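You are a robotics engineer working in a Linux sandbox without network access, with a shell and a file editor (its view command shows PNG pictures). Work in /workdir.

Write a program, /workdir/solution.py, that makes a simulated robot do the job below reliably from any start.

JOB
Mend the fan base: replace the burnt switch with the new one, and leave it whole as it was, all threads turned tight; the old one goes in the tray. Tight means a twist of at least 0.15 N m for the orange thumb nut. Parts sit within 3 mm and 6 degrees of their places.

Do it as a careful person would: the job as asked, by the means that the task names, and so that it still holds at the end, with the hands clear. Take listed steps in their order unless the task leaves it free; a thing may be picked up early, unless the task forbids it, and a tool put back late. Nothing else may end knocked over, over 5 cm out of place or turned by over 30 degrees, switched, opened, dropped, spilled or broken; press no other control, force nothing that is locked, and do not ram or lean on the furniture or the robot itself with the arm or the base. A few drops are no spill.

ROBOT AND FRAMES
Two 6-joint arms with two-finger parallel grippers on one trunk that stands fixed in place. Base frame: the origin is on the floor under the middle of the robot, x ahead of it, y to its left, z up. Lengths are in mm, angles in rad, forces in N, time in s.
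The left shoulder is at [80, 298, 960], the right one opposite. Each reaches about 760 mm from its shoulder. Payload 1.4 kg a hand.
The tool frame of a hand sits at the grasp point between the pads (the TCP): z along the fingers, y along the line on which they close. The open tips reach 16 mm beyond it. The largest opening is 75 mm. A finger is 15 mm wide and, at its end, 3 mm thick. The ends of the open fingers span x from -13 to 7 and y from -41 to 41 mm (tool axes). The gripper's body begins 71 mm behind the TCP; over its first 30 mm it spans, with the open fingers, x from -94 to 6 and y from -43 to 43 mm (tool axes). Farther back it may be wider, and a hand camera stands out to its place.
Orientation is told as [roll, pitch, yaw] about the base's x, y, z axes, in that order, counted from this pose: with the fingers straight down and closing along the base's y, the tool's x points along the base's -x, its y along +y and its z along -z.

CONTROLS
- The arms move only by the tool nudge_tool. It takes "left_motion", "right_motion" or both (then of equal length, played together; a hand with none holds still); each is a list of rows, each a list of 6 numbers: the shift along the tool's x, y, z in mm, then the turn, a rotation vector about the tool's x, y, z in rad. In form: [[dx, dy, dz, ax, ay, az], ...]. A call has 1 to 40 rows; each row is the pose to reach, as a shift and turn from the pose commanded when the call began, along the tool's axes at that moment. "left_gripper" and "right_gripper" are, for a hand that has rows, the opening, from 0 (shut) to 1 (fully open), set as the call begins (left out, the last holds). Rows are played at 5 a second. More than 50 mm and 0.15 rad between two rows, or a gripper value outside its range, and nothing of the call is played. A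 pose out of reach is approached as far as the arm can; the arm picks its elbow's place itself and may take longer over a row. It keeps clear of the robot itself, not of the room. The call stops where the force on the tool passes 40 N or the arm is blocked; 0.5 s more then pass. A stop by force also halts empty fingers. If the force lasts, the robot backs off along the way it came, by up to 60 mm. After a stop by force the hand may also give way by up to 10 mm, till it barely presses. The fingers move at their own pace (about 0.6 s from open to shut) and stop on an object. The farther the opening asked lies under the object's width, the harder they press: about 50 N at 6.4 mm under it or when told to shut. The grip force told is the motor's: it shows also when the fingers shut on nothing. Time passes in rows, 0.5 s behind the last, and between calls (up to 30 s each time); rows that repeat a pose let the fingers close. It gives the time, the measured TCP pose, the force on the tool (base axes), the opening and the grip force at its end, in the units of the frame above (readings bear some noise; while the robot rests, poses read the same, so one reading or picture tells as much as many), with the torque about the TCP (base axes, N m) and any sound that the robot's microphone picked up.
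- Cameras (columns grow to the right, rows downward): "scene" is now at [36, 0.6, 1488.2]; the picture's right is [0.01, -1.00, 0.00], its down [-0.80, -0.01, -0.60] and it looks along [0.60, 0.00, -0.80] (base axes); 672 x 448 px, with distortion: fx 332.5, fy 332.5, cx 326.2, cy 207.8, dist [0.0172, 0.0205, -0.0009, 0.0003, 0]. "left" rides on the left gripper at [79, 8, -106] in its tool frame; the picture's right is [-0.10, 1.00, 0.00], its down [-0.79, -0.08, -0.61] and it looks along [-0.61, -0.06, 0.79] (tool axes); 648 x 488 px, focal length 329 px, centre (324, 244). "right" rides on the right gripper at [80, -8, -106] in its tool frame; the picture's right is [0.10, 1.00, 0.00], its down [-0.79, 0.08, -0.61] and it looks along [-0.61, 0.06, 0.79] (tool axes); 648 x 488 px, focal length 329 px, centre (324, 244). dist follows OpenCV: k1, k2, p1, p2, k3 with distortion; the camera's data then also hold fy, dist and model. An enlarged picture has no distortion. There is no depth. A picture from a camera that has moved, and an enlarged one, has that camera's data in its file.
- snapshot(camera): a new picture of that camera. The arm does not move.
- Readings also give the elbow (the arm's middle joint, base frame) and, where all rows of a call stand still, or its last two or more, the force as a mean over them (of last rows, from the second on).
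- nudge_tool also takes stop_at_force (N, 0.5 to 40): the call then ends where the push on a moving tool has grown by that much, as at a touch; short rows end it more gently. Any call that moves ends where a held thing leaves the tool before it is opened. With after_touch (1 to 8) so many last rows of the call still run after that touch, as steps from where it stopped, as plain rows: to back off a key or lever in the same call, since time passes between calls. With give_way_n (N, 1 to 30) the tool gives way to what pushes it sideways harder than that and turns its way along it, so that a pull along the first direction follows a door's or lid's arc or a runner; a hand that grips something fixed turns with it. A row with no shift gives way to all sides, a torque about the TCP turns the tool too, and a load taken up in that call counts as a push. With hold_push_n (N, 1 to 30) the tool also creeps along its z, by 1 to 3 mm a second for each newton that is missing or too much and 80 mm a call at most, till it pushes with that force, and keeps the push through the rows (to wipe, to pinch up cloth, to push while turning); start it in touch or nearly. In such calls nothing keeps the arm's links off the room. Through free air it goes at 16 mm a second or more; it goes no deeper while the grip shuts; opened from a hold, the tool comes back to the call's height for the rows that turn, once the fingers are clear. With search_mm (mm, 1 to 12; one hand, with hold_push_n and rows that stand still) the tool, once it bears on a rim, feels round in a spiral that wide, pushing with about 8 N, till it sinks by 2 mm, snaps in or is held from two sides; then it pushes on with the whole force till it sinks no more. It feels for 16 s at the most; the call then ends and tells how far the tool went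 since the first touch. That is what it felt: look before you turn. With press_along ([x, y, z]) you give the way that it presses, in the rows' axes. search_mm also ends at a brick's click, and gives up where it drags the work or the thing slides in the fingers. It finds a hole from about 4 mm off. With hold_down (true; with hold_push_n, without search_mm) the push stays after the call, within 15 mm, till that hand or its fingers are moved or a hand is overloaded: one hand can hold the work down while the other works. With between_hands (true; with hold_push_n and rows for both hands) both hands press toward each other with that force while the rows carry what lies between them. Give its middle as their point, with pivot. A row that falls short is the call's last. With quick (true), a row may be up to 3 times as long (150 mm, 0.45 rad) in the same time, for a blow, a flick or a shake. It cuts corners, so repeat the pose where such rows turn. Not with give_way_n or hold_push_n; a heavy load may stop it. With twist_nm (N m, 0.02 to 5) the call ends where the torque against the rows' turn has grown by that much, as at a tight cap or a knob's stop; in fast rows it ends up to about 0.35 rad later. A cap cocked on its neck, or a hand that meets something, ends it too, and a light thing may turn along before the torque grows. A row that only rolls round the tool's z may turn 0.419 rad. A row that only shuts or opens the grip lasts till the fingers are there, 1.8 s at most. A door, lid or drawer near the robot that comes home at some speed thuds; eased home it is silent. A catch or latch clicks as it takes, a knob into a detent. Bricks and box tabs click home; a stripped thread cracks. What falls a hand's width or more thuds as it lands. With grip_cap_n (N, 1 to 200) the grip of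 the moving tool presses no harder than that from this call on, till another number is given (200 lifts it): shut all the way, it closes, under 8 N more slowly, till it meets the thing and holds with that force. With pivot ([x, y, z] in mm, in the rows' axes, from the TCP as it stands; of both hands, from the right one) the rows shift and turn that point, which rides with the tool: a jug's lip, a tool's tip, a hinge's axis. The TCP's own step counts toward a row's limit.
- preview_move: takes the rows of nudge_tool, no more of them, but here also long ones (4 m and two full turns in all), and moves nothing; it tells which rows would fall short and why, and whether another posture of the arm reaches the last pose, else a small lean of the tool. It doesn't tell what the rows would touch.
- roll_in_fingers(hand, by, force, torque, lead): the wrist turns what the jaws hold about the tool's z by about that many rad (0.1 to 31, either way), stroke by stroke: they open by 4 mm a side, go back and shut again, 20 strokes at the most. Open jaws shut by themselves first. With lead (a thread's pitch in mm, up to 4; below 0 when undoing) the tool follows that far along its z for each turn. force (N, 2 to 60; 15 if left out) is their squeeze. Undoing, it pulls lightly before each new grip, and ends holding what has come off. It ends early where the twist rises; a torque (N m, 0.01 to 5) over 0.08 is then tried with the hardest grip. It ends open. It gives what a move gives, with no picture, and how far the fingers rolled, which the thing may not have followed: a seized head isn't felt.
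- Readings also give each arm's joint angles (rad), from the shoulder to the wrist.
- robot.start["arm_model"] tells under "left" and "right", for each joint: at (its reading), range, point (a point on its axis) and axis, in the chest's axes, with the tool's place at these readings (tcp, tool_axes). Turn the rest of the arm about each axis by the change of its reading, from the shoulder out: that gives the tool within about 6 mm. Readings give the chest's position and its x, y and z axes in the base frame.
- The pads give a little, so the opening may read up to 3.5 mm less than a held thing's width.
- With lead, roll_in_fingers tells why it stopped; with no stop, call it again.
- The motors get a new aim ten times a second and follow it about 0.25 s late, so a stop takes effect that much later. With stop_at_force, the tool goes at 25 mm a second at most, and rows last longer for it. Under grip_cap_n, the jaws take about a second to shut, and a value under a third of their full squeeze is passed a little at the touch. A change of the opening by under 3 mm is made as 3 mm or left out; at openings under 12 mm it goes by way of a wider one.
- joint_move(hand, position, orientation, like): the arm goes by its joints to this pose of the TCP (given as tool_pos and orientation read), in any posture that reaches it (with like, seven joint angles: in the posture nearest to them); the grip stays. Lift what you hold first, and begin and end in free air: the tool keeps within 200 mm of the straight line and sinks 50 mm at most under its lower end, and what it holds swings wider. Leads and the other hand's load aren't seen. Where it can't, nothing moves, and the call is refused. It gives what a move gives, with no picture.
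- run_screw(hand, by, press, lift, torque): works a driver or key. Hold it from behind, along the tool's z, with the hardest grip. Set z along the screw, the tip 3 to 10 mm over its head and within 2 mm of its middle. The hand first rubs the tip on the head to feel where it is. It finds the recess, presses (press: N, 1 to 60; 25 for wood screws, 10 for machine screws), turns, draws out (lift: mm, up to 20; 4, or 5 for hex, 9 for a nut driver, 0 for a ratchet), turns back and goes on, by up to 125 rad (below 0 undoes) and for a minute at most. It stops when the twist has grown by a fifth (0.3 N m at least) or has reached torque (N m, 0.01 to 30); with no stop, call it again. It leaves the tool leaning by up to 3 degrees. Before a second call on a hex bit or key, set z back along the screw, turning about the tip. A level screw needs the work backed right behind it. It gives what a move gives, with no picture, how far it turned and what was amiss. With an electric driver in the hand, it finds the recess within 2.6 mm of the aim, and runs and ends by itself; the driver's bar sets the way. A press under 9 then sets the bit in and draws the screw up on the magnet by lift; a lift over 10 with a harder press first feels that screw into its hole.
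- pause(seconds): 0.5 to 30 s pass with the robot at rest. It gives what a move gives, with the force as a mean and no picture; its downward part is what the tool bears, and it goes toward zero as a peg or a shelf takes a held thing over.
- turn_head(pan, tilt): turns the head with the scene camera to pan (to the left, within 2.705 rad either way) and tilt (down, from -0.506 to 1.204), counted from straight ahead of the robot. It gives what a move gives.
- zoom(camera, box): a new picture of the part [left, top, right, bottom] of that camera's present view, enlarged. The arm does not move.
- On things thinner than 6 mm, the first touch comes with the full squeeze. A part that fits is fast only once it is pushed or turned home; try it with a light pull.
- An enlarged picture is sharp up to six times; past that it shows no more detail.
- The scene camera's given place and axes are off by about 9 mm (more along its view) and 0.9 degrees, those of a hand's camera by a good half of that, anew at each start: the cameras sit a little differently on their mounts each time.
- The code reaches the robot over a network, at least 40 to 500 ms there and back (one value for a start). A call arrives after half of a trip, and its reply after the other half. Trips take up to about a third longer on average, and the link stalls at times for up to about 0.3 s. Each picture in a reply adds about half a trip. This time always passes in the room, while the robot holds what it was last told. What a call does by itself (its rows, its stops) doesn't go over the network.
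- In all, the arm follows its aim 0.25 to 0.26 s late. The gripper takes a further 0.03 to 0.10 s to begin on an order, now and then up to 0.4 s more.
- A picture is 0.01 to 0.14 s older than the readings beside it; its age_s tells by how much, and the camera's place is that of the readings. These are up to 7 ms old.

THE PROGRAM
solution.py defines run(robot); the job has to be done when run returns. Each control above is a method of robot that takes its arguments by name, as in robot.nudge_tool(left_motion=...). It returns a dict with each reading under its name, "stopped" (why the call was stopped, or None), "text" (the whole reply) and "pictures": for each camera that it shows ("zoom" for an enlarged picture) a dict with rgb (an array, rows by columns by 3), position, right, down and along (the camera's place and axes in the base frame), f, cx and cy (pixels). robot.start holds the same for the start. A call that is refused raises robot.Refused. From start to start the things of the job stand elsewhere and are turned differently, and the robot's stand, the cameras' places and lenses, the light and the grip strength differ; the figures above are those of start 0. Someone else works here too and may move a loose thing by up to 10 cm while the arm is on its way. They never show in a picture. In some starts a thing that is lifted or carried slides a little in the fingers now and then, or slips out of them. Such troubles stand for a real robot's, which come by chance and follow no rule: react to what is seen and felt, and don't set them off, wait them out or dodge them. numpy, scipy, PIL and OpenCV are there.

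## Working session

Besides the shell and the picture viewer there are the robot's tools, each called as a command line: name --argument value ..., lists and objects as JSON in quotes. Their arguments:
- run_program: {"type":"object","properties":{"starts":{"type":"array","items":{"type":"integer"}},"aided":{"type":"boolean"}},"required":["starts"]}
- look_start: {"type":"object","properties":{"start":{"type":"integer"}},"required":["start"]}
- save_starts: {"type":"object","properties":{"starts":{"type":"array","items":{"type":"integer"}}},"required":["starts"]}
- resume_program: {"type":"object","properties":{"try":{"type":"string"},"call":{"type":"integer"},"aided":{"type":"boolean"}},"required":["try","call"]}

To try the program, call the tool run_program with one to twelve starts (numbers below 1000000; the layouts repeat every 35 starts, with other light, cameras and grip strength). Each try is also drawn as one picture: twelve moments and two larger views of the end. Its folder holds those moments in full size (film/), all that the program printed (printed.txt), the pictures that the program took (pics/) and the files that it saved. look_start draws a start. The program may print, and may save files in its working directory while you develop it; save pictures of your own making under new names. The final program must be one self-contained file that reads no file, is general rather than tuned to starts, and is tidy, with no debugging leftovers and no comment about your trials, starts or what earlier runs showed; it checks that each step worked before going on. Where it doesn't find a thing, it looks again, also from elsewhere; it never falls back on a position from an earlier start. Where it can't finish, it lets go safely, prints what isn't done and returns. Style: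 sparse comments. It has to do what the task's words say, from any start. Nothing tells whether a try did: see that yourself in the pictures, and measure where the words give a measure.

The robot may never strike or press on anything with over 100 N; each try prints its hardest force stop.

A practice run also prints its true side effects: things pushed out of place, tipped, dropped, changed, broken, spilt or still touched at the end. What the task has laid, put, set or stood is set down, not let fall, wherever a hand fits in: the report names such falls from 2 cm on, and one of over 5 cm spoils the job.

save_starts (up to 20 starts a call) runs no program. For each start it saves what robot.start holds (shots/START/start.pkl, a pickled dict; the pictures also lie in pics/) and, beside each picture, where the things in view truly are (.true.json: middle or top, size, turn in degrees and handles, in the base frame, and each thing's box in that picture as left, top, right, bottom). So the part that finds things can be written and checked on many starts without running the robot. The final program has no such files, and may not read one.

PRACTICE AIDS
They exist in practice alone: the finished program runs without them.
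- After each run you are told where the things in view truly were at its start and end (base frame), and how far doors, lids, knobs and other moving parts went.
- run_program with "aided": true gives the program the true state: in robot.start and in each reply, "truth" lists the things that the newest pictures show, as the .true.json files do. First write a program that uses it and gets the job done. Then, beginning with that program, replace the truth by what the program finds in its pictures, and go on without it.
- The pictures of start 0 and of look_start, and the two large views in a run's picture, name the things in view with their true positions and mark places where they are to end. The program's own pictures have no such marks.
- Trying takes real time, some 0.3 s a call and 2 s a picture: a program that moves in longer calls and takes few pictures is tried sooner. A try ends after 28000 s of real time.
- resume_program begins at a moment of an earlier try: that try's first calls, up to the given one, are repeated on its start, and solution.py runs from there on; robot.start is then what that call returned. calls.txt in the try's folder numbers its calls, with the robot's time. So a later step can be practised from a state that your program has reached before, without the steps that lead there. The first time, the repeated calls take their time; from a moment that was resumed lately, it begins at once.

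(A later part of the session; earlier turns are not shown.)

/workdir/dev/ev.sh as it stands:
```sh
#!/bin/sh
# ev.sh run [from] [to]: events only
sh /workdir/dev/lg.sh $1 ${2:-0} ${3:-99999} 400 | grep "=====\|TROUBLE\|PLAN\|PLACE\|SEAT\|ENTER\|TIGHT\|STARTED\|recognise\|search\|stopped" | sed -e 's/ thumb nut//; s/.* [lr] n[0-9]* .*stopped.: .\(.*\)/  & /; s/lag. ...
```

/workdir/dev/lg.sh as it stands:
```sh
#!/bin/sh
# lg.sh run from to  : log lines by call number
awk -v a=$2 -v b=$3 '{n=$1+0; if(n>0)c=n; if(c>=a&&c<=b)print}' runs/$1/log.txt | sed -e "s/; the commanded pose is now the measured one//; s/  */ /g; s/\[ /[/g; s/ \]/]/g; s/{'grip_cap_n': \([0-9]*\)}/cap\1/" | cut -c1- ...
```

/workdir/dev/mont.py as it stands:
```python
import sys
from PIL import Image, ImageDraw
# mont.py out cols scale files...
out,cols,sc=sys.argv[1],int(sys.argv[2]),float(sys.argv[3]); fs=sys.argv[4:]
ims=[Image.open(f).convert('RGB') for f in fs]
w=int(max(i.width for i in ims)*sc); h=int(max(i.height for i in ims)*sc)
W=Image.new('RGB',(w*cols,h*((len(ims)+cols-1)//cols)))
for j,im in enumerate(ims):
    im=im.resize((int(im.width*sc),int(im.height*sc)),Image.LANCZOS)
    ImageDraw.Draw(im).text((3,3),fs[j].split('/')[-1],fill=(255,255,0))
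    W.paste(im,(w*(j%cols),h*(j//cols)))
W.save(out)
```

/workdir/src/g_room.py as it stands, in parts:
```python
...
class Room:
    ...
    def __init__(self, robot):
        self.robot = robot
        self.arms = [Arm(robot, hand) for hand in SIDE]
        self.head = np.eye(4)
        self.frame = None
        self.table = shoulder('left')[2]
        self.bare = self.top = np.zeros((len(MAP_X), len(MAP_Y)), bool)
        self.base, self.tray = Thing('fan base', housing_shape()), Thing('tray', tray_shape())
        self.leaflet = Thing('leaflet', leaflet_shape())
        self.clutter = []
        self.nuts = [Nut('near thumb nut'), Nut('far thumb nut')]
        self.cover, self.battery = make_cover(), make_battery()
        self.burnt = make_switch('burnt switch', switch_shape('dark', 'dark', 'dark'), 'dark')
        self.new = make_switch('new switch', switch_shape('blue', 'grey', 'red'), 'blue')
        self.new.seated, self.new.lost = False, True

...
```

```bash
cd /workdir; ls runs/029_start37/pics | head -200 | tr '\n' ' ' | cut -c1-1500; ls runs/029_start37/ov | tr '\n' ' ' | cut -c1-1800
```

```text
000_left.json 000_left.png 000_right.json 000_right.png 000_scene.json 000_scene.png 005_scene.json 005_scene.png 007_scene.json 007_scene.png 008_zoom.json 008_zoom.png 009_scene.json 009_scene.png 011_scene.json 011_scene.png 012_zoom.json 012_zoom.png 016_right.json 016_right.png 019_right.json 019_right.png 020_zoom.json 020_zoom.png 025_left.json 025_left.png 028_left.json 028_left.png 031_left.json 031_left.png 088_zoom.json 088_zoom.png 091_left.json 091_left.png 092_zoom.json 092_zoom.png 104_left.json 104_left.png 105_zoom.json 105_zoom.png 108_left.json 108_left.png 110_left.json 110_left.png 280_zoom.json 280_zoom.png 283_left.json 283_left.png 284_zoom.json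 284_zoom.png 297_left.json 297_left.png 298_zoom.json 298_zoom.png 300_left.json 300_left.png 305_left.json 305_left.png 318_zoom.json 318_zoom.png 320_left.json 320_left.png 321_zoom.json 321_zoom.png 335_left.json 335_left.png 336_zoom.json 336_zoom.png 339_left.json 339_left.png 344_left.json 344_left.png 356_zoom.json 356_zoom.png 358_left.json 358_left.png 359_zoom.json 359_zoom.png 375_left.json 375_left.png 376_zoom.json 376_zoom.png 378_left.json 378_left.png 391_left.json 391_left.png 404_left.json 404_left.png 427_right.json 427_right.png 440_right.json 440_right.png 470_left.json 470_left.png 483_left.json 483_left.png 490_left.json 490_left.png 504_left.json 504_left.png 511_left.json 511_left.png 524_left.json 524_left.png 537_left.json 537_left.png 550_left.json 550_left.png 
0007_search.jpg 0010_rec.jpg 0013_sight.jpg 0015_sight.jpg 0016_rec.jpg 0019_sight.jpg 0021_sight.jpg 0023_sight.jpg 0064_measure.jpg 0066_sight.jpg 0067_measure.jpg 0079_sight.jpg 0080_sight.jpg 0082_sight.jpg 0084_sight.jpg 0241_measure.jpg 0243_sight.jpg 0244_measure.jpg 0257_sight.jpg 0258_sight.jpg 0260_sight.jpg 0265_sight.jpg 0277_measure.jpg 0280_measure.jpg 0295_sight.jpg 0297_sight.jpg 0302_sight.jpg 0314_measure.jpg 0316_sight.jpg 0317_measure.jpg 0332_sight.jpg 0333_sight.jpg 0335_sight.jpg 0348_sight.jpg 0360_sight.jpg 0382_sight.jpg 0395_sight.jpg 0424_sight.jpg 0437_sight.jpg 0444_sight.jpg 0457_sight.jpg 0464_sight.jpg 0477_sight.jpg 0489_sight.jpg 0502_sight.jpg 
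```

```bash
cd /workdir; P=runs/029_start37/pics; python dev/mont.py /tmp/a.png 3 0.8 $P/356_zoom.png $P/378_left.png $P/391_left.png $P/427_right.png runs/029_start37/ov/0314_measure.jpg runs/029_start38/ov/$(ls runs/029_start38/ov | grep measure | sed -n 7p); sh dev/ev.sh 029_start38 | head -20
```

```text
===== 0 find the parts
 7 search leaflet 0.99 [277.1 50.6 -2.1] tilt 0.0 yaw -15.4
 7 search tray 0.81 [27.4 -236.1 0.3] tilt 0.0 yaw 153.2
 10 recognise new switch 0.85 0.82 [-86.4 -138.2 9.8] tilt 115.4 yaw -2.2 TRUE [-82. -143. 12.] t118 err [1.6 0.6 -4.3]
 15 recognise new switch 0.72 0.47 [-88.5 -139.9 10.4] tilt 98.7 yaw 1.4 TRUE [-82. -143. 12.] t118 err [-0.3 -1.3 -2.3]
===== 1 take off the near
 64 PLACE near [-31.4 178.5 -0.5] tilt 0.0 yaw 120.2 True
===== 2 take off the far
 274 PLACE far [80.5 226.8 -0.5] tilt 0.0 yaw -14.8 True
===== 3 take off the cover
 290 PLAN cover from [0. 0. 80.] tilt 0.0 yaw 0.0 left width 37 59 roll 0 lean 0 cost 1.73 
 311 PLACE cover [-95.8 306.3 4.] tilt 0.0 yaw -119.8 True
===== 4 take out the battery
 328 PLAN battery from [0. 0. 63.] tilt 0.0 yaw 0.0 left width 24 46 roll 0 lean 30 cost 3.71 
 347 PLACE battery [-109.6 -381.8 3.] tilt 0.0 yaw 30.2 True
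===== 5 put the burnt switch in the tray
 363 PLAN burnt switch from [0. -4. 39.] tilt 0.0 yaw -90.0 left width 16.0 30.0 roll 0 lean 20 cost 0.62 
 389 PLACE burnt switch [21.9 -233.4 11.1] tilt 0.0 yaw -26.8 True
===== 6 fit the new switch
 410 PLAN new switch from [-88.2 -140.4 8.2] tilt 90.0 yaw 1.6 right width 34.0 48.0 roll 0 lean 45 cost 7.07 stops
```

View /tmp/a.png

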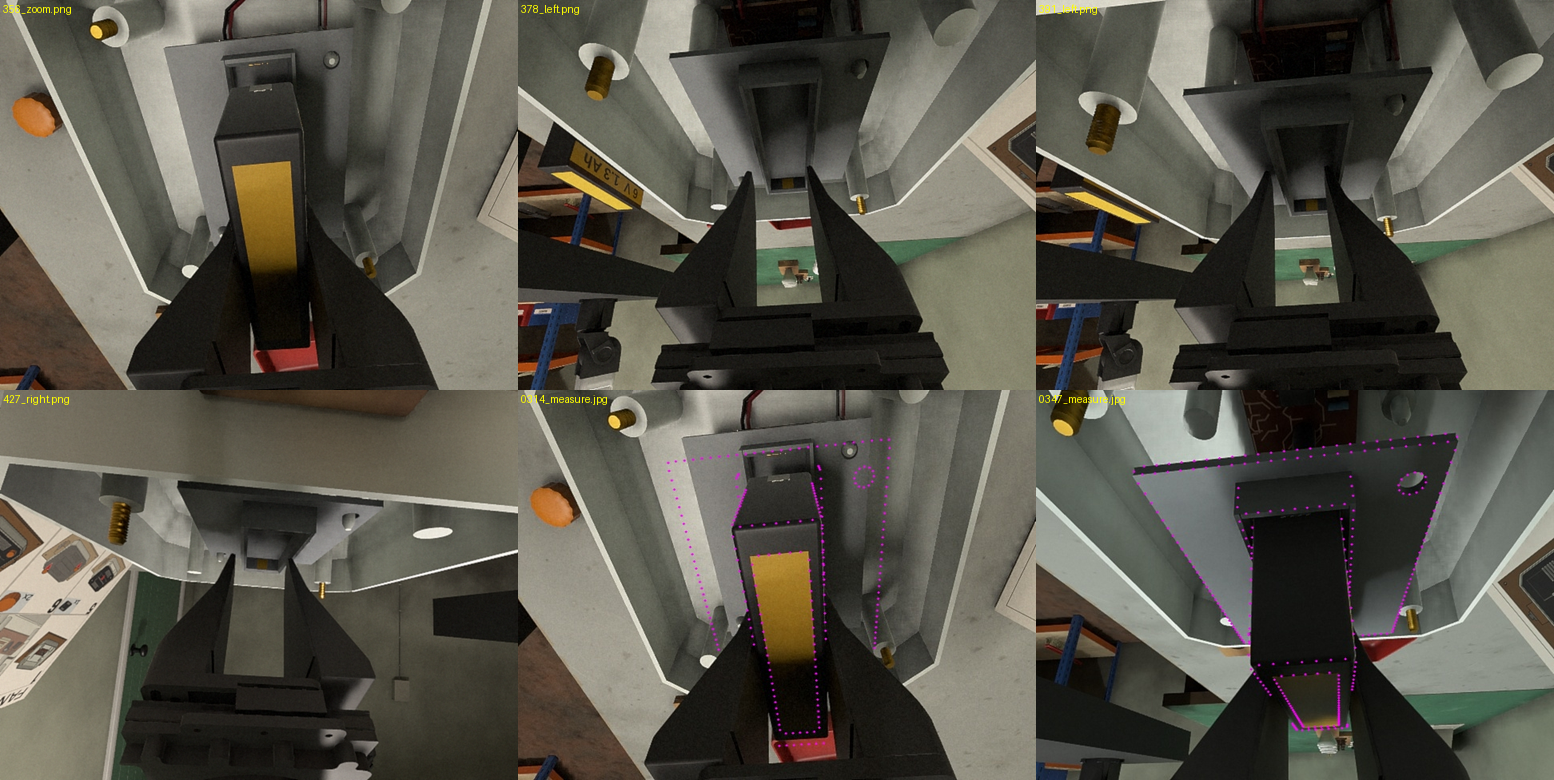

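```bash
cd /workdir; for r in 35 36 38 39 40 45 46 50 59; do echo == $r; awk '/===== 8/{f=1} /===== 9/{exit} f' runs/029_start$r/log.txt | sed -e 's/  */ /g; s/\[ /[/g; s/ \]/]/g' | grep "above\|ENTER\|measure\|SEAT\|TROUBLE\|PLAN" | sed -e 's/was.*TRUE/TRUE/; s/change.*TRUE/TRUE/; s/ cover//' | cut -c1-120 | head -${N:-22}; done
```

```text
== 35
 539 PLAN from [-94.9 277.7 4.] tilt 0.0 yaw -149.8 left width 37 59 roll 0 lean 0 cost 0.2 
 561 measure 0.68 102 TRUE [-94. 278. 74.] t0 err [0.5 -0.5 1.]
 565 measure 0.77 116 TRUE [-2. 2. 152.] t1 err [0.3 -1.3 2.]
 566 above 0.76 182 [-2. 2.6 132.9] tilt 0.9 yaw -0.6 TRUE [-2. 2. 152.] t1 err [0.3 0.6 -0.6]
 573 measure 0.73 110 TRUE [-1. -1. 143.] t1 err [1.1 0.4 2.1]
 574 above 0.7 167 [-0.4 0.3 124.5] tilt 0.1 yaw -0.0 TRUE [-1. -1. 143.] t1 err [0.6 1.2 -0.]
 587 ENTER [0.4 -0.4 100.] tilt 0.2 yaw -0.1 19.970419781980354
 594 measure 0.64 97 TRUE [0. -1. 117.] t1 err [0. 0.6 1.5]
 595 above 0.54 127 [-0.2 -1.8 98.8] tilt 0.6 yaw -0.1 TRUE [0. -1. 117.] t1 err [-0.4 -0.7 0.3]
 603 measure 0.75 113 TRUE [-1. 1. 113.] t1 err [0.5 1.2 1.9]
 604 above 0.55 130 [-1.1 -1.6 95.] tilt 0.2 yaw 0.0 TRUE [-1. 1. 113.] t1 err [-0.1 -2.6 0.5]
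 611 measure 0.72 109 TRUE [-1. 3. 116.] t1 err [0.7 0.8 1.7]
 612 above 0.63 150 [-0.4 4.1 97.3] tilt 0.3 yaw 0.5 TRUE [-1. 3. 116.] t1 err [0.6 1. -0.2]
 626 ENTER [-0.6 -0.8 78.1] tilt 0.4 yaw 0.1 -1.8928502139942793
 635 SEAT [-0.1 -0.9 82.2] tilt 0.1 yaw 0.0
== 36
 469 PLAN from [-67.5 303.8 4.] tilt 0.0 yaw -179.7 left width 37 59 roll 0 lean 0 cost 0.06 
 491 measure 0.73 111 TRUE [-65. 301. 74.] t0 err [-2.3 1.9 1.4]
 494 measure 0.76 116 TRUE [-1. -3. 158.] t1 err [0.1 -0.2 -0.]
 495 above 0.71 110 [-1.1 -3. 138.9] tilt 1.1 yaw 0.4 TRUE [-1. -3. 158.] t1 err [-0.1 0.3 -0.6]
 501 measure 0.78 120 TRUE [-1. -1. 142.] t0 err [0.2 0.6 -0.]
 502 above 0.59 92 [-1.7 -2.5 123.4] tilt 0.4 yaw 0.1 TRUE [-1. -1. 142.] t0 err [-0.6 -1.5 -0.1]
 508 measure 0.78 119 TRUE [-1. 3. 142.] t0 err [0.6 -0.2 0.5]
 509 above 0.65 102 [-1.1 3.3 123.4] tilt 0.4 yaw 0.1 TRUE [-1. 3. 142.] t0 err [-0. 0.4 -0.1]
 515 measure 0.73 111 TRUE [0. 2. 142.] t0 err [-0.2 -2.3 0.3]
 516 above 0.63 99 [-0.1 2.5 123.3] tilt 0.4 yaw 0.1 TRUE [0. 2. 142.] t0 err [-0. 0.5 -0.2]
 529 ENTER [0. -0.2 99.2] tilt 0.2 yaw -0.2 19.15559447925625
 536 measure 0.8 123 TRUE [-1. -1. 115.] t0 err [0.1 -1.8 0.7]
 537 above 0.59 96 [-1.3 -1.7 97.] tilt 0.6 yaw -0.1 TRUE [-1. -1. 115.] t0 err [-0.2 -0.7 0.5]
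 544 measure 0.81 124 TRUE [-1. -1. 115.] t0 err [0.3 -0.1 0.7]
 545 above 0.59 95 [-1.8 -1.7 97.2] tilt 0.4 yaw -0.2 TRUE [-1. -1. 115.] t0 err [-0.6 -0.7 0.7]
 552 measure 0.73 112 TRUE [-1. 1. 115.] t0 err [0.7 0.4 0.4]
 553 above 0.58 97 [-0.8 2.3 96.3] tilt 0.2 yaw -0.5 TRUE [-1. 1. 115.] t0 err [0.2 1.3 -0.2]
 564 ENTER [-0.1 0.5 78.9] tilt 0.2 yaw -0.4 -1.1055689047750548
 570 SEAT [-0.2 1.5 82.4] tilt 0.2 yaw -0.0
== 38
 616 PLAN from [-93.3 305. 4.] tilt 0.0 yaw -119.5 left width 37 59 roll 0 lean 0 cost 0.02 
 640 measure 0.67 108 TRUE [-93. 306. 75.] t0 err [-0.5 -1.6 1.1]
 643 measure 0.69 111 TRUE [-1. 1. 158.] t0 err [1.4 -1.8 -0.6]
 644 above 0.73 175 [0.3 1.7 137.7] tilt 0.4 yaw -0.7 TRUE [-1. 1. 158.] t0 err [1.4 0.8 -1.8]
 650 measure 0.69 110 TRUE [0. -2. 143.] t0 err [1.2 -0.9 -0.9]
 651 above 0.81 193 [1. -0.5 122.5] tilt 0.3 yaw -0.6 TRUE [0. -2. 143.] t0 err [1.1 1.6 -2.]
 664 ENTER [-0.4 -0.2 96.5] tilt 0.3 yaw -0.5 16.455040540793902
 672 measure 0.66 107 TRUE [0. -2. 118.] t0 err [1.7 -0.8 -1.3]
 673 above 0.57 134 [0.8 -2.7 97.8] tilt 0.4 yaw -0.2 TRUE [0. -2. 117.] t0 err [0.9 -0.8 -0.7]
 680 measure 0.7 111 TRUE [0. 1. 116.] t0 err [1.1 -1.5 -0.]
 681 above 0.69 163 [1. 2. 96.1] tilt 0.2 yaw -0.2 TRUE [0. 1. 116.] t0 err [1.1 1. -1.4]
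 688 measure 0.7 112 TRUE [0. -2. 117.] t1 err [1.1 -0.8 -1.]
 689 above 0.54 128 [0.5 -2.5 96.7] tilt 0.7 yaw -0.2 TRUE [0. -2. 116.] t1 err [0.6 -0.7 -0.8]
 699 ENTER [-0.1 -0.2 78.2] tilt 0.5 yaw 0.2 -1.8411673658509926
 707 SEAT [-0.2 -0.1 82.] tilt 0.3 yaw 0.0
== 39
 502 PLAN from [-17.8 283.7 4.] tilt 0.0 yaw 179.6 left width 37 59 roll 0 lean 0 cost 0.01 
 523 measure 0.7 110 TRUE [-16. 285. 75.] t1 err [-1.8 1.5 1.5]
 526 measure 0.7 109 TRUE [-4. 0. 157.] t1 err [1.3 -2. 0.9]
 527 above 0.86 173 [-4.1 0.6 137.8] tilt 0.9 yaw 0.5 TRUE [-4. 0. 157.] t0 err [-0.1 0.9 -0.7]
 534 measure 0.71 112 TRUE [0. -2. 142.] t0 err [1.2 -1.4 0.7]
 535 above 0.76 153 [-0.6 -2.9 124.7] tilt 0.6 yaw 0.2 TRUE [0. -2. 142.] t0 err [-0.6 -0.7 1.2]
 542 measure 0.65 103 TRUE [1. 0. 141.] t0 err [-0.1 -1.9 1.]
 543 above 0.82 167 [1. 0.8 122.2] tilt 0.7 yaw 0.4 TRUE [1. 0. 141.] t0 err [-0.1 1. -0.3]
 549 measure 0.71 111 TRUE [0. 0. 141.] t1 err [0.2 -2.8 1.]
 550 above 0.74 149 [-0.4 0.8 122.2] tilt 0.8 yaw 0.3 TRUE [0. 0. 141.] t1 err [-0.1 0.9 -0.3]
 563 ENTER [-0.1 -0.3 96.8] tilt 0.6 yaw -0.0 16.80400700004418
 570 measure 0.77 120 TRUE [-1. -2. 116.] t1 err [0.6 -2. 1.1]
 571 above 0.62 128 [-1.2 -1.8 96.9] tilt 0.6 yaw -0.1 TRUE [-1. -2. 116.] t1 err [-0. 0.3 -0.6]
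 578 measure 0.74 116 TRUE [-1. -1. 116.] t1 err [1.5 -1.7 1.2]
 579 above 0.56 115 [-1.5 -1.9 98.7] tilt 0.5 yaw 0.0 TRUE [-1. -1. 116.] t1 err [-0.4 -0.8 1.2]
 586 measure 0.65 111 TRUE [2. 0. 115.] t0 err [-0.5 -2.7 1.1]
 587 above 0.58 120 [-0.8 -1.8 99.3] tilt 0.4 yaw -0.1 TRUE [2. 0. 115.] t0 err [-2.9 -1.7 2.8]
 595 ENTER [-1. 0.9 84.3] tilt 1.2 yaw -0.1 4.337328883151827
 602 SEAT [0.4 0.5 82.2] tilt 0.5 yaw 0.0
== 40
 531 PLAN from [271.7 -333.7 4.] tilt 0.0 yaw -103.7 right width 37 59 roll 0 lean 0 cost 0.02 
 553 measure 0.71 105 TRUE [270.8 -333. 73.] t0 err [0.4 -0.2 1.6]
 556 measure 0.74 110 TRUE [3.5 2.1 157.] t1 err [-2.9 0.6 -0.4]
 557 above 0.66 157 [1.7 3.6 137.1] tilt 0.7 yaw -0.8 TRUE [2.8 1.4 156.] t1 err [-1.2 2. -0.5]
 564 measure 0.74 110 TRUE [1.4 -2.8 143.] t0 err [-2.8 1. -0.2]
 565 above 0.63 150 [-0.4 -1.1 123.4] tilt 0.0 yaw -0.5 TRUE [1.4 -2.8 143.] t0 err [-1.8 1.7 -1.1]
 578 ENTER [0.1 0.4 97.9] tilt 0.1 yaw -0.5 17.864982812289554
 585 measure 0.68 102 TRUE [1.4 -1.4 117.] t0 err [-2.7 1.6 -0.2]
 586 above 0.47 112 [-0.8 -2.1 98.9] tilt 0.4 yaw -0.2 TRUE [1.4 -1.4 117.] t0 err [-2.2 -0.8 0.4]
 592 measure 0.67 101 TRUE [2.1 0.7 114.] t0 err [-2.4 0.2 0.2]
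 593 above 0.46 110 [-0.9 2.4 96.5] tilt 0.3 yaw 0.2 TRUE [2.1 0.7 114.] t0 err [-3. 1.7 1.]
 600 measure 0.7 104 TRUE [1.4 -1.4 116.] t0 err [-1.6 0.8 -0.4]
 601 above 0.52 124 [-0.9 -2. 97.6] tilt 0.6 yaw -0.2 TRUE [1.4 -1.4 116.] t0 err [-2.3 -0.7 0.1]
 605 ENTER [-0.2 1.7 93.] tilt 0.5 yaw -0.2 13.008289450644384
 613 measure 0.73 116 TRUE [2.1 0.7 116.] t0 err [-2.2 0.9 -0.2]
 614 above 0.58 138 [0.3 2.8 97.2] tilt 0.1 yaw -0.5 TRUE [2.1 0.7 116.] t0 err [-1.9 2.1 -0.3]
 622 measure 0.71 106 TRUE [1.4 -2.8 116.] t0 err [-1.5 1.2 0.4]
 623 above 0.55 132 [-0.8 -2. 98.] tilt 0.3 yaw 0.2 TRUE [1.4 -2.8 116.] t0 err [-2.1 0.7 0.5]
 629 measure 0.68 104 TRUE [2.1 -0.7 116.] t0 err [-2. 0.7 -0.5]
 630 above 0.52 124 [-0. -1.9 97.4] tilt 0.3 yaw -0.2 TRUE [2.1 -0.7 116.] t0 err [-2.1 -1.2 -0.1]
 634 ENTER [-0.3 -0.8 93.] tilt 0.3 yaw -0.1 12.981951329208755
 642 measure 0.71 98 TRUE [2.8 0. 115.] t0 err [-1.8 -0.8 0.5]
== 45
 618 PLAN from [-72.6 274.2 4.] tilt 0.0 yaw -14.7 left width 37 59 roll 0 lean -10 cost 0.37 
 638 measure 0.88 119 TRUE [-67. 270. 76.] t0 err [-3.2 1.8 2.3]
 641 measure 0.76 103 TRUE [-1. 0. 153.] t1 err [-1.3 1.8 2.3]
 642 above 0.65 160 [-1.6 0.4 135.4] tilt 1.1 yaw -0.8 TRUE [-1. 0. 153.] t1 err [-0.5 0.1 0.9]
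 648 measure 0.71 108 TRUE [0. 0. 141.] t1 err [-0.1 2.4 2.8]
 649 above 0.59 144 [-1. -0.9 124.3] tilt 0.9 yaw 0.1 TRUE [0. 0. 141.] t1 err [-0.9 -1.1 1.8]
 655 measure 0.77 106 TRUE [1. 1. 140.] t0 err [-0.4 3.2 2.5]
 656 above 0.61 149 [0.6 1.2 121.9] tilt 0.3 yaw 0.2 TRUE [1. 1. 140.] t0 err [-0.4 0.2 0.4]
 670 measure 0.76 104 TRUE [1. 1. 142.] t0 err [-1.8 2.8 1.8]
 671 above 0.68 166 [0.5 1.6 123.8] tilt 0.2 yaw 0.2 TRUE [1. 1. 142.] t0 err [-0.5 0.7 0.3]
 684 ENTER [-0.2 -1. 97.8] tilt 0.2 yaw 0.0 17.82868233026545
 692 measure 0.73 111 TRUE [0. 1. 115.] t0 err [-1.1 2. 1.9]
 693 above 0.5 121 [-0.9 -1.1 97.6] tilt 0.3 yaw 0.1 TRUE [0. 1. 115.] t0 err [-0.8 -2.1 1.1]
 707 measure 0.74 113 TRUE [0. 2. 114.] t0 err [-0.5 3.6 1.7]
 708 above 0.47 115 [-1. -1.1 96.6] tilt 0.4 yaw 0.1 TRUE [0. 2. 114.] t0 err [-0.9 -3.1 1.1]
 716 measure 0.6 89 TRUE [0. 5. 115.] t0 err [0.2 -3.8 1.5]
 717 above 0.6 151 [-0.1 4.8 97.] tilt 0.6 yaw 0.1 TRUE [0. 5. 115.] t0 err [-0. -0. 0.5]
 720 ENTER [-0. 0.2 93.7] tilt 0.5 yaw -0.2 13.679688518422836
 727 measure 0.77 106 TRUE [1. 2. 115.] t0 err [-1.6 1.7 1.7]
 728 above 0.5 123 [0.8 2.9 96.6] tilt 0.3 yaw 0.1 TRUE [1. 2. 115.] t0 err [-0.2 1. 0.1]
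 735 measure 0.74 113 TRUE [0. 0. 115.] t0 err [-0.8 1.1 2.]
 736 above 0.5 122 [-0.3 -1.2 98.] tilt 0.2 yaw 0.0 TRUE [0. 0. 115.] t0 err [-0.3 -1.1 1.5]
== 46
 462 PLAN from [236.8 -334.4 4.] tilt 0.0 yaw -119.1 right width 37 59 roll 0 lean 0 cost 0.04 
 486 measure 0.68 112 TRUE [236.2 -330.9 73.] t0 err [0.3 -2. 1.8]
 489 measure 0.77 127 TRUE [-2.8 1.4 157.] t0 err [-0.6 0. -0.7]
 490 above 0.63 141 [-2.9 1. 136.1] tilt 0.3 yaw -0.3 TRUE [-2.8 1.4 157.] t0 err [-0.1 -0.4 -2.4]
 496 measure 0.75 124 TRUE [0. 1.4 145.] t0 err [0. 0.3 -1.2]
 497 above 0.61 134 [-0.1 1.9 123.6] tilt 0.5 yaw -0.1 TRUE [0. 1.4 145.] t0 err [-0. 0.4 -2.9]
 504 measure 0.76 125 TRUE [0. 1.4 145.] t0 err [-0.2 -0.5 -0.7]
 505 above 0.62 138 [-0.3 1. 124.2] tilt 0.4 yaw -0.1 TRUE [0. 1.4 145.] t0 err [-0.2 -0.5 -2.3]
 518 ENTER [0.1 0.5 98.8] tilt 0.4 yaw -0.1 18.834125420770306
 525 measure 0.76 125 TRUE [0. 0. 117.] t0 err [-0.6 0.7 0.2]
 526 above 0.39 85 [-2.6 -3.6 98.9] tilt 0.7 yaw 0.1 TRUE [0. 0. 117.] t0 err [-2.5 -3.8 0.4]
 532 measure 0.58 86 TRUE [2.1 4.9 116.] t0 err [-2.2 -2.6 -0.1]
 533 above 0.47 103 [0.8 4.8 97.5] tilt 1.3 yaw 0.0 TRUE [2.1 4.9 116.] t0 err [-1.7 -0.3 0.]
 541 measure 0.65 116 TRUE [2.8 0. 114.] t0 err [-2.7 1.3 -0.2]
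 542 above 0.37 81 [-6.3 -2.9 93.8] tilt 0.3 yaw 0.0 TRUE [2.8 0. 114.] t0 err [-9.1 -2.9 -1.7]
 546 ENTER [-1.8 0.7 91.] tilt 0.2 yaw -0.2 11.044947864848723
 554 measure 0.18 27 TRUE [5.7 4.2 118.] t1 err [-6.6 -2.3 -3.1]
 554 measure 0.35 54 TRUE [5.7 4.2 118.] t1 err [-6.7 1.1 -7.]
 555 above 0.25 64 [-5.5 5.3 91.9] tilt 0.4 yaw -0.2 TRUE [5.7 4.2 118.] t1 err [-11.1 1.2 -7.6]
 563 measure 0.37 59 TRUE [6.4 -0.7 123.] t1 err [-7.2 2.4 -6.8]
 564 above 0.34 80 [-7.5 -3.3 96.2] tilt 0.5 yaw -0.1 TRUE [6.4 -0.7 123.] t1 err [-13.8 -2.5 -8.3]
 570 measure 0.36 56 TRUE [6.4 -2.1 122.] t2 err [-7.2 2.6 -5.8]
== 50
 491 PLAN from [25. 303. 4.] tilt 0.0 yaw 29.6 left width 37 59 roll 0 lean 0 cost 0.03 
 515 measure 0.81 112 TRUE [23. 304. 75.] t0 err [0. -1.6 1.4]
 518 measure 0.78 108 TRUE [-1. 1. 156.] t0 err [0.1 -0.7 0.8]
 519 above 0.68 121 [-1.4 -0.2 139.] tilt 0.4 yaw -0.3 TRUE [-1. 1. 155.] t0 err [-0.4 -1.1 2.5]
 527 measure 0.76 105 TRUE [1. 0. 138.] t0 err [-0.2 -0.1 1.6]
 528 above 0.66 117 [-0.2 -0.5 121.5] tilt 0.3 yaw -0.2 TRUE [1. 0. 138.] t0 err [-1.2 -0.6 2.]
 541 ENTER [-1.6 0.3 97.5] tilt 0.4 yaw -0.2 17.46180161638813
 549 measure 0.75 104 TRUE [3. 1. 113.] t0 err [-1.5 -1.9 1.5]
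 550 above 0.49 89 [1.3 -0.4 97.1] tilt 0.3 yaw 0.2 TRUE [2. 1. 113.] t0 err [-0.7 -1.3 2.6]
 557 measure 0.77 107 TRUE [1. 1. 112.] t0 err [-1. -1.4 1.7]
 558 above 0.41 72 [-5.1 -1.1 93.7] tilt 0.4 yaw -0.2 TRUE [1. 1. 112.] t0 err [-6.1 -2. 0.2]
 564 measure 0.36 54 TRUE [5. 1. 115.] t0 err [-4.7 -3.4 -2.5]
 565 above 0.4 81 [-4.3 -1. 93.2] tilt 1.2 yaw -0.1 TRUE [5. 1. 115.] t0 err [-9.7 -1.9 -3.3]
 569 ENTER [-3.7 -0.1 92.4] tilt 0.9 yaw 0.3 12.436151895377066
 578 measure 0.38 48 TRUE [10. 1. 118.] t2 err [-8.4 -1.1 -6.]
 579 above 0.39 73 [-4.2 -0.8 92.3] tilt 1.2 yaw 0.3 TRUE [10. 1. 118.] t2 err [-14.5 -2. -7.2]
 586 measure 0.52 66 TRUE [16. 3. 123.] t2 err [-14.8 -2.6 -9.7]
 587 above 0.4 79 [1. -0.9 94.1] tilt 2.6 yaw 0.0 TRUE [16. 3. 123.] t2 err [-15.8 -3.7 -10.5]
 595 measure 0.5 65 TRUE [19. 2. 122.] t4 err [-16.5 -2.2 -7.6]
 596 above 0.38 77 [1.9 -1. 95.9] tilt 1.5 yaw -0.3 TRUE [19. 2. 122.] t4 err [-17.6 -3.1 -7.6]
 600 ENTER [0.7 -0.5 90.9] tilt 0.8 yaw 0.1 10.924839474735336
 608 measure 0.47 61 TRUE [20. 3. 122.] t5 err [-17. -3.2 -6.7]
== 59
 492 PLAN from [38.6 334.3 4.] tilt 0.0 yaw -165.3 left width 37 59 roll 0 lean 0 cost 0.01 
 520 measure 0.72 115 TRUE [40. 333. 74.] t0 err [-1.2 1.7 2.]
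 523 measure 0.74 116 TRUE [-3. 2. 158.] t0 err [1.2 -2. -0.]
 524 above 0.83 167 [-2.6 1.9 138.8] tilt 0.4 yaw 0.7 TRUE [-3. 2. 158.] t0 err [0.5 -0.1 -0.7]
 530 measure 0.78 124 TRUE [-1. 1. 141.] t0 err [0.6 -2. 0.4]
 531 above 0.62 125 [-0.8 1.5 122.3] tilt 0.5 yaw 0.6 TRUE [-1. 1. 141.] t1 err [0.4 0.6 -0.2]
 537 measure 0.8 128 TRUE [0. 1. 142.] t1 err [-0.1 -3. 0.8]
 538 above 0.66 134 [-0.3 1.1 123.7] tilt 0.5 yaw 0.6 TRUE [0. 1. 142.] t1 err [-0.2 0.1 0.2]
 551 ENTER [-0. -1. 98.2] tilt 0.3 yaw 0.2 18.151256923791948
 558 measure 0.79 126 TRUE [-1. -1. 115.] t0 err [0.7 -1.3 0.5]
 559 above 0.57 115 [-3.1 -1.5 97.3] tilt 0.3 yaw 0.1 TRUE [-1. -1. 115.] t0 err [-2. -0.4 0.8]
 566 measure 0.52 89 TRUE [2. 2. 114.] t0 err [-2.4 -3. 1.]
 567 above 0.46 94 [-5.1 -1.4 95.3] tilt 1.5 yaw -0.0 TRUE [2. 2. 114.] t0 err [-7.6 -3.3 -0.2]
 575 measure 0.39 57 TRUE [5. 3. 115.] t3 err [-6.5 -2.4 -2.4]
 575 measure 0.4 58 TRUE [5. 3. 115.] t3 err [-7. -2.6 -3.5]
 576 above 0.49 105 [3.4 3.5 97.6] tilt 1.0 yaw 0.3 TRUE [5. 3. 115.] t3 err [-1.3 0.4 1.1]
 578 ENTER [3. 0.6 94.6] tilt 0.3 yaw -0.3 14.59151064331229
 585 measure 0.64 110 TRUE [2. 2. 114.] t2 err [-0.6 -3.4 1.8]
 586 above 0.44 90 [-0.3 0.8 98.6] tilt 1.1 yaw 0.4 TRUE [2. 2. 114.] t2 err [-2.2 -0.9 3.1]
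 594 measure 0.49 84 TRUE [2. 2. 112.] t1 err [-2.3 -3.3 1.5]
 595 above 0.44 90 [-4.8 -1.3 94.4] tilt 1.6 yaw -0.1 TRUE [2. 2. 112.] t1 err [-7.2 -3.1 0.9]
 601 measure 0.41 60 TRUE [5. 3. 115.] t2 err [-5.8 -2.9 -2.]
```

```bash
cd /workdir; for r in 35 36 38 39 40 45 46 50 59; do echo == $r; grep "ENTER\|FELT" runs/029_start$r/log.txt | sed -e 's/  */ /g; s/\[ /[/g; s/ \]/]/g; s/ thumb nut//' | awk '{ if ($2=="FELT") printf "(felt %s) ", $3; else printf "%s:%.1f ", substr($3,1,4), $NF}'; echo; done; sh dev/lg.sh 029_start59 531 552 140
```

```text
== 35
new:-0.6 batt:-2.1 cove:20.0 cove:-1.9 (felt [0.1,) near:6.1 (felt [2.1,) far:5.3 
== 36
new:-1.0 batt:-1.4 cove:19.2 cove:-1.1 (felt [0.1,) near:6.3 (felt [0.3,) far:5.9 
== 38
new:-0.2 batt:-1.6 cove:16.5 cove:-1.8 (felt [0.3,) near:6.3 (felt [0.3,) far:5.8 
== 39
new:-1.4 batt:-1.9 cove:16.8 cove:4.3 (felt [-0.2,) near:6.7 (felt [0.4,) far:7.6 
== 40
new:0.6 batt:-1.2 cove:17.9 cove:13.0 cove:13.0 cove:12.9 cove:0.5 (felt [0.3,) near:6.8 (felt [-0.7,) far:7.5 
== 45
new:-1.5 batt:-1.5 cove:17.8 cove:13.7 cove:1.2 (felt [-0.4,) near:7.0 (felt [0.2,) far:3.3 
== 46
new:-0.2 batt:-2.0 cove:18.8 cove:11.0 cove:-5.5 (felt [-0.4,) near:3.5 (felt [0.0,) far:7.3 
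== 50
new:-0.0 batt:-1.5 cove:17.5 cove:12.4 cove:10.9 cove:9.4 cove:9.5 cove:13.3 cove:9.9 cove:20.7 cove:14.2 cove:14.3 cove:14.9 cove:0.8 (felt [-0.3,) near:6.5 (felt [-0.1,) far:6.9 
== 59
new:-0.8 batt:-2.9 batt:-1.6 cove:18.2 cove:14.6 cove:14.9 cove:14.7 cove:14.1 cove:5.3 cove:19.5 cove:13.8 cove:2.7 (felt [0.2,) near:8.0 (felt [-0.3,) near:7.5 
 531 above cover 0.62 125 [-0.8 1.5 122.3] tilt 0.5 yaw 0.6 was [-0.6 -1.1 122.9] tilt 0.6 yaw 0.6 TRUE [-1. 1. 141.] t1 err [0.4 0.6 -0.2]
 532 1009 l n2 [1.4 -4.5 152.1] lag [-0.2 0.3 -2.2] [-0.2 0.2 0.4] F [0.4 -0.2 -1.6] M [-0.04 -0.05 -0.01] w 36.7 
 533 1010 l n1 [0.7 -4.3 151.6] lag [-0. 0.3 0.3] [-0.1 0.4 0.5] F [2. -1.3 -0.7] M [-0.03 -0.01 0.01] w 36.7 
 534 1011 l n1 [-1. -2.9 149.6] lag [-1.3 1.6 0.2] [0.1 0.7 0.4] F [1.7 -1.4 -1.1] M [0.04 0.03 -0.02] w 36.7 
 535 1012 l n1 [0. -4.1 147.8] lag [-1. 1.3 1.1] [-0.1 0.4 0.5] F [-1. 0.7 -0.9] M [0.02 0.02 0.01] w 36.7 
 536 sight fan base 0.0 0 change [0. 0. 0.] [-0. 0. -0.]
 537 measure cover 0.8 128 change [-2.5 0.3 -0.5] [0.1 -0.1 0.] TRUE [0. 1. 142.] t1 err [-0.1 -3. 0.8]
 537 likeness 0.19
 538 above cover 0.66 134 [-0.3 1.1 123.7] tilt 0.5 yaw 0.6 was [-0.3 -2.1 124.3] tilt 0.6 yaw 0.4 TRUE [0. 1. 142.] t1 err [-0.2 0.1 0.2]
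 539 1014 l n1 [0.2 -5.3 146.3] lag [-0.6 0.7 1.5] [-0.2 0.3 0.4] F [0. -1. -0.7] M [0.02 0.04 0.03] w 36.7 
 540 1015 l n1 [-0.3 -5.4 144.6] lag [-0.9 0.4 1.8] [-0.2 0.2 0.4] F [-0.1 0. -1.3] M [0.01 0.02 0.03] w 36.7 
 541 1016 l n1 [-1.5 -5.7 142.3] lag [-2.2 -0.2 1.5] [-0.2 0.3 0.2] F [-0.9 -0.2 -0.8] M [0.01 0.02 0.02] w 36.7 
 542 1017 l n1 [-0.8 -4.6 140.3] lag [-2.2 0.4 1.5] [-0.2 0.2 0.4] F [-0.4 1.1 -0.2] M [-0.02 0.05 0.01] w 36.7 
 543 1018 l n1 [0.3 -5.1 138.3] lag [-1.5 0. 1.4] [-0.3 0.2 0.5] F [0.2 -0.3 -0.6] M [0.02 0.01 0.] w 36.7 
 544 1019 l n1 [-0.8 -4.3 135.7] lag [-2.4 0.7 0.8] [-0.2 0.3 0.4] F [0.4 0.8 -0.4] M [-0.01 0.03 0.] w 36.7 
 545 1020 l n1 [0. -4.8 133.4] lag [-1.9 0.4 0.5] [-0.2 0.2 0.5] F [-0.1 0. -0.5] M [-0.01 0.05 0.03] w 36.7 
 546 1021 l n1 [-0.1 -5.2 132.] lag [-2. 0. 1.1] [-0.2 0.2 0.4] F [-0.3 0.1 -0.7] M [-0.01 0.05 0.02] w 36.7 
 547 1022 l n1 [0. -4.5 129.4] lag [-1.9 0.5 0.5] [-0.2 0.2 0.5] F [-0.2 0.5 -0.5] M [0. 0.01 0.] w 36.7 
 548 1024 l n1 [-0.6 -5.3 127.] lag [-2.4 -0.1 0.1] [-0.2 0.2 0.4] F [-0.7 0.5 -1.1] M [0.02 0.04 -0.01] w 36.7 
 549 1024 l n1 [-0.1 -5. 125.5] lag [-2.2 -0.1 0.6] [-0.2 0.3 0.4] F [-1.1 0.9 -0.8] M [-0.02 0.02 0.01] w 36.7 
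 550 1026 l n1 [-0.2 -5.4 124.4] lag [-2.3 -0.6 1.6] [-0.2 0.2 0.4] F [0.3 0.1 -0.4] M [-0.02 0.02 0.03] w 36.7 
 551 1027 l n1 [-0. -5.8 122.2] lag [-2.1 -1.3 1.4] [-0.2 0.2 0.2] F [-0.5 0.5 0.2] M [-0.02 0.02 0.] w 36.7 
 551 ENTER cover [-0. -1. 98.2] tilt 0.3 yaw 0.2 18.151256923791948
 552 1028 l n2 [0.3 -4.9 125.9] lag [-1.8 -0.8 -3.5] [-0.2 0.2 0.4] F [0.5 -1. -2.9] M [0.01 0.01 0.03] w 36.7 
```

```bash
cd /workdir; sh dev/ev.sh 029_start59 | awk '/===== 9/{f=1} f' | head -16; n=$(grep -n "STARTED" runs/029_start59/log.txt | head -1 | cut -d: -f1); sed -n "$((n-14)),$((n+14))p" runs/029_start59/log.txt | sed -e 's/  */ /g; s/\[ /[/g; s/ \]/]/g' | cut -c1-170
```

```text
===== 9 screw on the near
 881 PLAN near from [-22.6 191.2 -0.5] tilt 0.0 yaw 119.6 left width 25.5 39.5 roll 0 lean -10 cost 0.1 
 901 PLACE near [-56. 68. 80.] tilt 0.0 yaw -176.0 True
 918 ENTER near [-55.7 67.1 88.] tilt 4.0 yaw -176.3 7.974247163975178
 933 ENTER near [-55.5 67.1 87.5] tilt 2.4 yaw -176.7 7.479995402105601
 936 STARTED [-56.8 65.6 87.6] tilt 3.0 yaw 138.5
 941 SEAT near [-54.5 69.5 87.2] tilt 10.9 yaw 0.6
 941 PLAN near from [-54.5 69.5 87.2] tilt 10.9 yaw 0.6 left width 25.5 39.5 roll -8 lean -7 cost 0.18 
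 944 PLAN near from [-56.4 67.2 88.6] tilt 2.4 yaw 2.5 left width 25.5 39.5 roll 0 lean -13 cost 0.1 
 947 PLAN near from [-54.1 71. 87.3] tilt 17.1 yaw 1.2 left width 25.5 39.5 roll -8 lean -5 cost 0.22 
 950 PLAN near from [-56.4 67.1 88.7] tilt 2.4 yaw 0.3 left width 25.5 39.5 roll 0 lean -18 cost 0.15 
 959 PLAN near from [-55.9 69.6 89.] tilt 11.6 yaw 4.4 left width 25.5 39.5 roll -3 lean -9 cost 0.15 
 962 PLAN near from [-56.1 67. 89.5] tilt 2.6 yaw 4.7 left width 25.5 39.5 roll 2 lean 14 cost 0.11 
   982 1509 l n1 [-59.3 68.9 126.6] ST 'stopped in row 1 (left hand): the held thing left the tool', 'stopped in row 1 (left 
 983 TROUBLE the left arm: stopped in row 1 (left hand): the held thing left the tool
 987 PLAN near from [-58.8 69.4 89.2] tilt 0.7 yaw 8.2 left width 25.5 39.5 roll 1 lean -10 cost 0.11 
 925 hole 0.94 1.08
 926 1424 l n1 [-56. 74.4 109.2] lag [-0.7 -1.1 1.8] [-0.4 0.5 0.6] F [-0.4 0.2 1.1] M [0.01 0.01 0.] w 24.4 
 927 1425 l n1 [-56.1 72.7 107.3] lag [-0.6 -2.5 1.9] [-0.8 0.4 0.4] F [0.5 -1.1 1.5] M [0.01 0.03 0.] w 24.4 
 928 1426 l n1 [-55.7 72.5 105.5] lag [-0. -3.2 2.2] [-0.9 0.3 0.3] F [-0.3 0.1 3.4] M [0.02 0.01 0.01] w 24.4 
 929 1427 l n1 [-55.9 72.2 105.] lag [0.2 -4.1 3.6] [-1.4 0.4 0.3] F [-2.3 1.2 9.] M [0.13 -0.07 0.05] w 24.4 
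 930 FELT [-0.3, 0.3, -1.7] None
 932 sight fan base 0.99 186 change [0.1 0.1 0.] [0. 0.06 0.04]
 933 measure near thumb nut 0.59 33 change [0.5 -0.1 -0.8] [-0.1 -2. -0.] TRUE [-56. 68. 94.] t0 err [0.3 -0.7 0.6]
 933 likeness 0.69
 933 hole 0.95 1.11
 933 ENTER near thumb nut [-55.5 67.1 87.5] tilt 2.4 yaw -176.7 7.479995402105601
 934 1447 l n1 [-55.8 73.8 103.9] lag [0.5 -2.3 0.9] [-0.5 0. 0.3] F [0.9 -4.9 -2.7] M [0.16 0.1 -0.01] w 24.5 
 935 1448 l n1 [-55.9 73.6 103.5] lag [0.3 -2.5 2.5] [-0.8 0.2 0.5] F [-1.2 -0.8 5.] M [0.19 0.13 0.01] w 24.5 
 936 1451 l n7 [-52.7 71.1 104.2] lag [-0.8 -3.6 3.] [-0.4 1.2 3.2] F [-0.3 -1.4 2.4] M [0.33 0.44 0.06] w 24.4 
 936 STARTED [-56.8 65.6 87.6] tilt 3.0 yaw 138.5
 937 1452 l n1 [-53. 70.9 104.3] lag [-1. -3.2 2.2] [-0.5 1.2 2.1] F [-0.5 0. 2.1] M [0.25 0.39 0.09] w 24.5 
 938 1453 l n2 g40 [-53.2 72.9 103.5] lag [-1.2 -1.2 1.4] [-0.3 0.5 0.7] F [-0.2 -0.1 0.5] M [-0.03 0.05 0.04] w 39.5 
 939 1455 l n5 [-51.8 73.7 129.2] lag [1.1 -1.7 -2.7] [-0.1 -0. 0.3] F [-0.8 0.9 -0.9] M [-0.01 0.02 -0.01] w 39.5 
 940 sight fan base 1.0 235 change [0.9 -0.5 -0.8] [0.16 -0.33 -0.07]
 941 sight near thumb nut 0.71 44 change [3.9 4. -3.1] [-7.83 7.66 -0.62]
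 941 likeness 0.71
 941 hole 1.0 1.0
 941 SEAT near thumb nut [-54.5 69.5 87.2] tilt 10.9 yaw 0.6
 941 PLAN near thumb nut from [-54.5 69.5 87.2] tilt 10.9 yaw 0.6 left width 25.5 39.5 roll -8 lean -7 cost 0.18 
 942 1461 l n16 g40 [-59.9 69.7 146.6] lag [-2.7 -1.4 1.8] [-0.2 0.4 -0.6] F [0.2 0.9 1.2] M [-0.02 0.02 -0.02] w 39.5 
 943 sight fan base 1.0 212 change [-1.6 0.9 0.2] [0.06 0.34 0.13]
 944 sight near thumb nut 0.7 52 change [-5.5 -3. -2.4] [5.56 -7.44 -1.99]
 944 likeness 0.82
 944 hole 0.93 0.87
```

```bash
cd /workdir; grep -h "SEAT.*nut" runs/029*/log.txt runs/02[6-8]*/log.txt | sed -e 's/  */ /g; s/\[ /[/g; s/ \]/]/g; s/ thumb nut//' | cut -c1-80; sh dev/ev.sh 029_start35 | awk '/===== 10/{f=1} f' | head -40
```

```text
 686 SEAT near [-56.3 67.7 87.1] tilt 0.1 yaw 1.0
 766 SEAT near [-56.5 67.9 80.3] tilt 0.7 yaw 0.8
 821 SEAT far [54.4 -68.2 85.9] tilt 0.2 yaw 1.0
1084 SEAT far [55.8 -68.5 80.3] tilt 0.4 yaw 0.5
 614 SEAT near [-56.3 67.6 87.4] tilt 0.4 yaw -0.1
 673 SEAT near [-57. 67.6 80.9] tilt 0.5 yaw -2.0
 719 SEAT far [55.8 -67.2 86.6] tilt 0.7 yaw -0.2
 865 SEAT far [55.2 -67.9 81.] tilt 1.0 yaw -0.1
 752 SEAT near [-56.5 67.8 87.2] tilt 0.1 yaw -0.7
 794 SEAT near [-56.4 67.4 80.6] tilt 1.2 yaw -0.8
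 850 SEAT far [56.9 -67.6 86.4] tilt 0.5 yaw -2.1
1014 SEAT far [55.3 -68.4 80.9] tilt 1.8 yaw 0.4
 643 SEAT near [-56.9 68.8 87.5] tilt 2.2 yaw -1.8
 694 SEAT near [-56.5 67.6 80.5] tilt 0.6 yaw -1.0
 746 SEAT far [56.9 -67.8 86.9] tilt 0.2 yaw 1.1
 798 SEAT far [55.4 -68.4 81.6] tilt 1.1 yaw 1.8
 757 SEAT near [-56.4 67.9 86.4] tilt 0.7 yaw 1.7
 851 SEAT near [-55. 67.9 81.8] tilt 0.1 yaw -0.6
 895 SEAT far [55.4 -67.3 87.4] tilt 0.2 yaw 1.3
 963 SEAT far [55.6 -68.5 81.6] tilt 1.7 yaw -0.9
 795 SEAT near [-55.3 69.2 87.2] tilt 1.0 yaw -2.0
 863 SEAT near [-56.8 67.9 79.4] tilt 0.4 yaw -0.6
 923 SEAT far [56.7 -67.9 85.7] tilt 0.4 yaw 0.1
1104 SEAT far [56. -68.5 80.4] tilt 0.8 yaw 0.2
 651 SEAT near [-56. 67. 86.8] tilt 1.1 yaw 1.4
 714 SEAT near [-55. 68. 81.4] tilt 1.3 yaw -0.5
 775 SEAT far [55.5 -67.7 86.9] tilt 0.9 yaw 2.6
 865 SEAT far [55.7 -68.4 81.3] tilt 1.0 yaw -0.3
 946 SEAT near [-56.8 67.7 87.2] tilt 1.1 yaw -1.0
 995 SEAT near [-56.6 67.4 80.9] tilt 0.6 yaw -0.3
1051 SEAT far [56.9 -67.6 87.] tilt 0.3 yaw -2.3
1106 SEAT far [55.4 -68.2 81.1] tilt 0.5 yaw 1.5
 941 SEAT near [-54.5 69.5 87.2] tilt 10.9 yaw 0.6
===== 10 screw on the far
 766 PLAN far from [-141.1 69.8 -0.5] tilt 0.0 yaw 58.0 left width 25.5 39.5 roll 0 lean 30 cost 0.71 
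 786 PLACE far [56. -68. 80.] tilt 0.0 yaw 136.0 True
 810 ENTER far [57.9 -69.2 85.3] tilt 2.2 yaw 135.5 5.273882135899498
 813 STARTED [58.4 -70.5 84.4] tilt 2.5 yaw 89.5
 821 SEAT far [54.4 -68.2 85.9] tilt 0.2 yaw 1.0
   889 1760 l n10 g0 [48.4 -66.5 97.4] ST 'stopped in row 7 (left hand): the torque grew by the amount asked', 'stopped in ro
   929 1850 l n10 g0 [50.1 -67.4 98.8] ST 'stopped in row 6 (left hand): the torque grew by the amount asked', 'stopped in ro
 941 TIGHT -0.24722222222223142
 945 TROUBLE the far is not where it was
 951 recognise far -0.07 0.24 
 955 recognise far 0.83 1.0 [50.7 -70.3 88.1] tilt 2.3 yaw -146.3 TRUE [56. -68. 88.] t0 err [-5.5 -2.2 7.2]
   964 1907 l n9 g0 [51.9 -67.1 98.4] ST 'stopped in row 5 (left hand): the torque grew by the amount asked', 'stopped in row
 981 TROUBLE the left arm: out of reach
 991 recognise far 0.83 1.0 [50.8 -70.4 88.] tilt 2.3 yaw -146.2 TRUE [56. -68. 88.] t0 err [-5.4 -2.2 7.2]
  1000 1966 l n8 g0 [52.1 -66.5 101.1] ST 'stopped in row 6 (left hand): the torque grew by the amount asked', 'stopped in ro
1014 TROUBLE the left arm: out of reach
1025 recognise far 0.83 1.0 [51. -70.3 87.8] tilt 2.0 yaw -131.9 TRUE [56. -68. 88.] t0 err [-5.2 -2.2 7.]
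  1036 2025 l n7 g0 [51. -66.7 97.9] ST 'stopped in row 5 (left hand): the torque grew by the amount asked', 'stopped in row 
1049 TROUBLE the left arm: out of reach
1059 recognise far 0.83 1.0 [50.6 -70.3 88.3] tilt 1.9 yaw -132.1 TRUE [56. -68. 88.] t0 err [-5.6 -2.2 7.4]
  1068 2079 l n11 g0 [51.6 -70. 101.] ST 'stopped in row 5 (left hand): the torque grew by the amount asked', 'stopped in row
1081 TIGHT 1.6832011526354513
1084 SEAT far [55.8 -68.5 80.3] tilt 0.4 yaw 0.5
```

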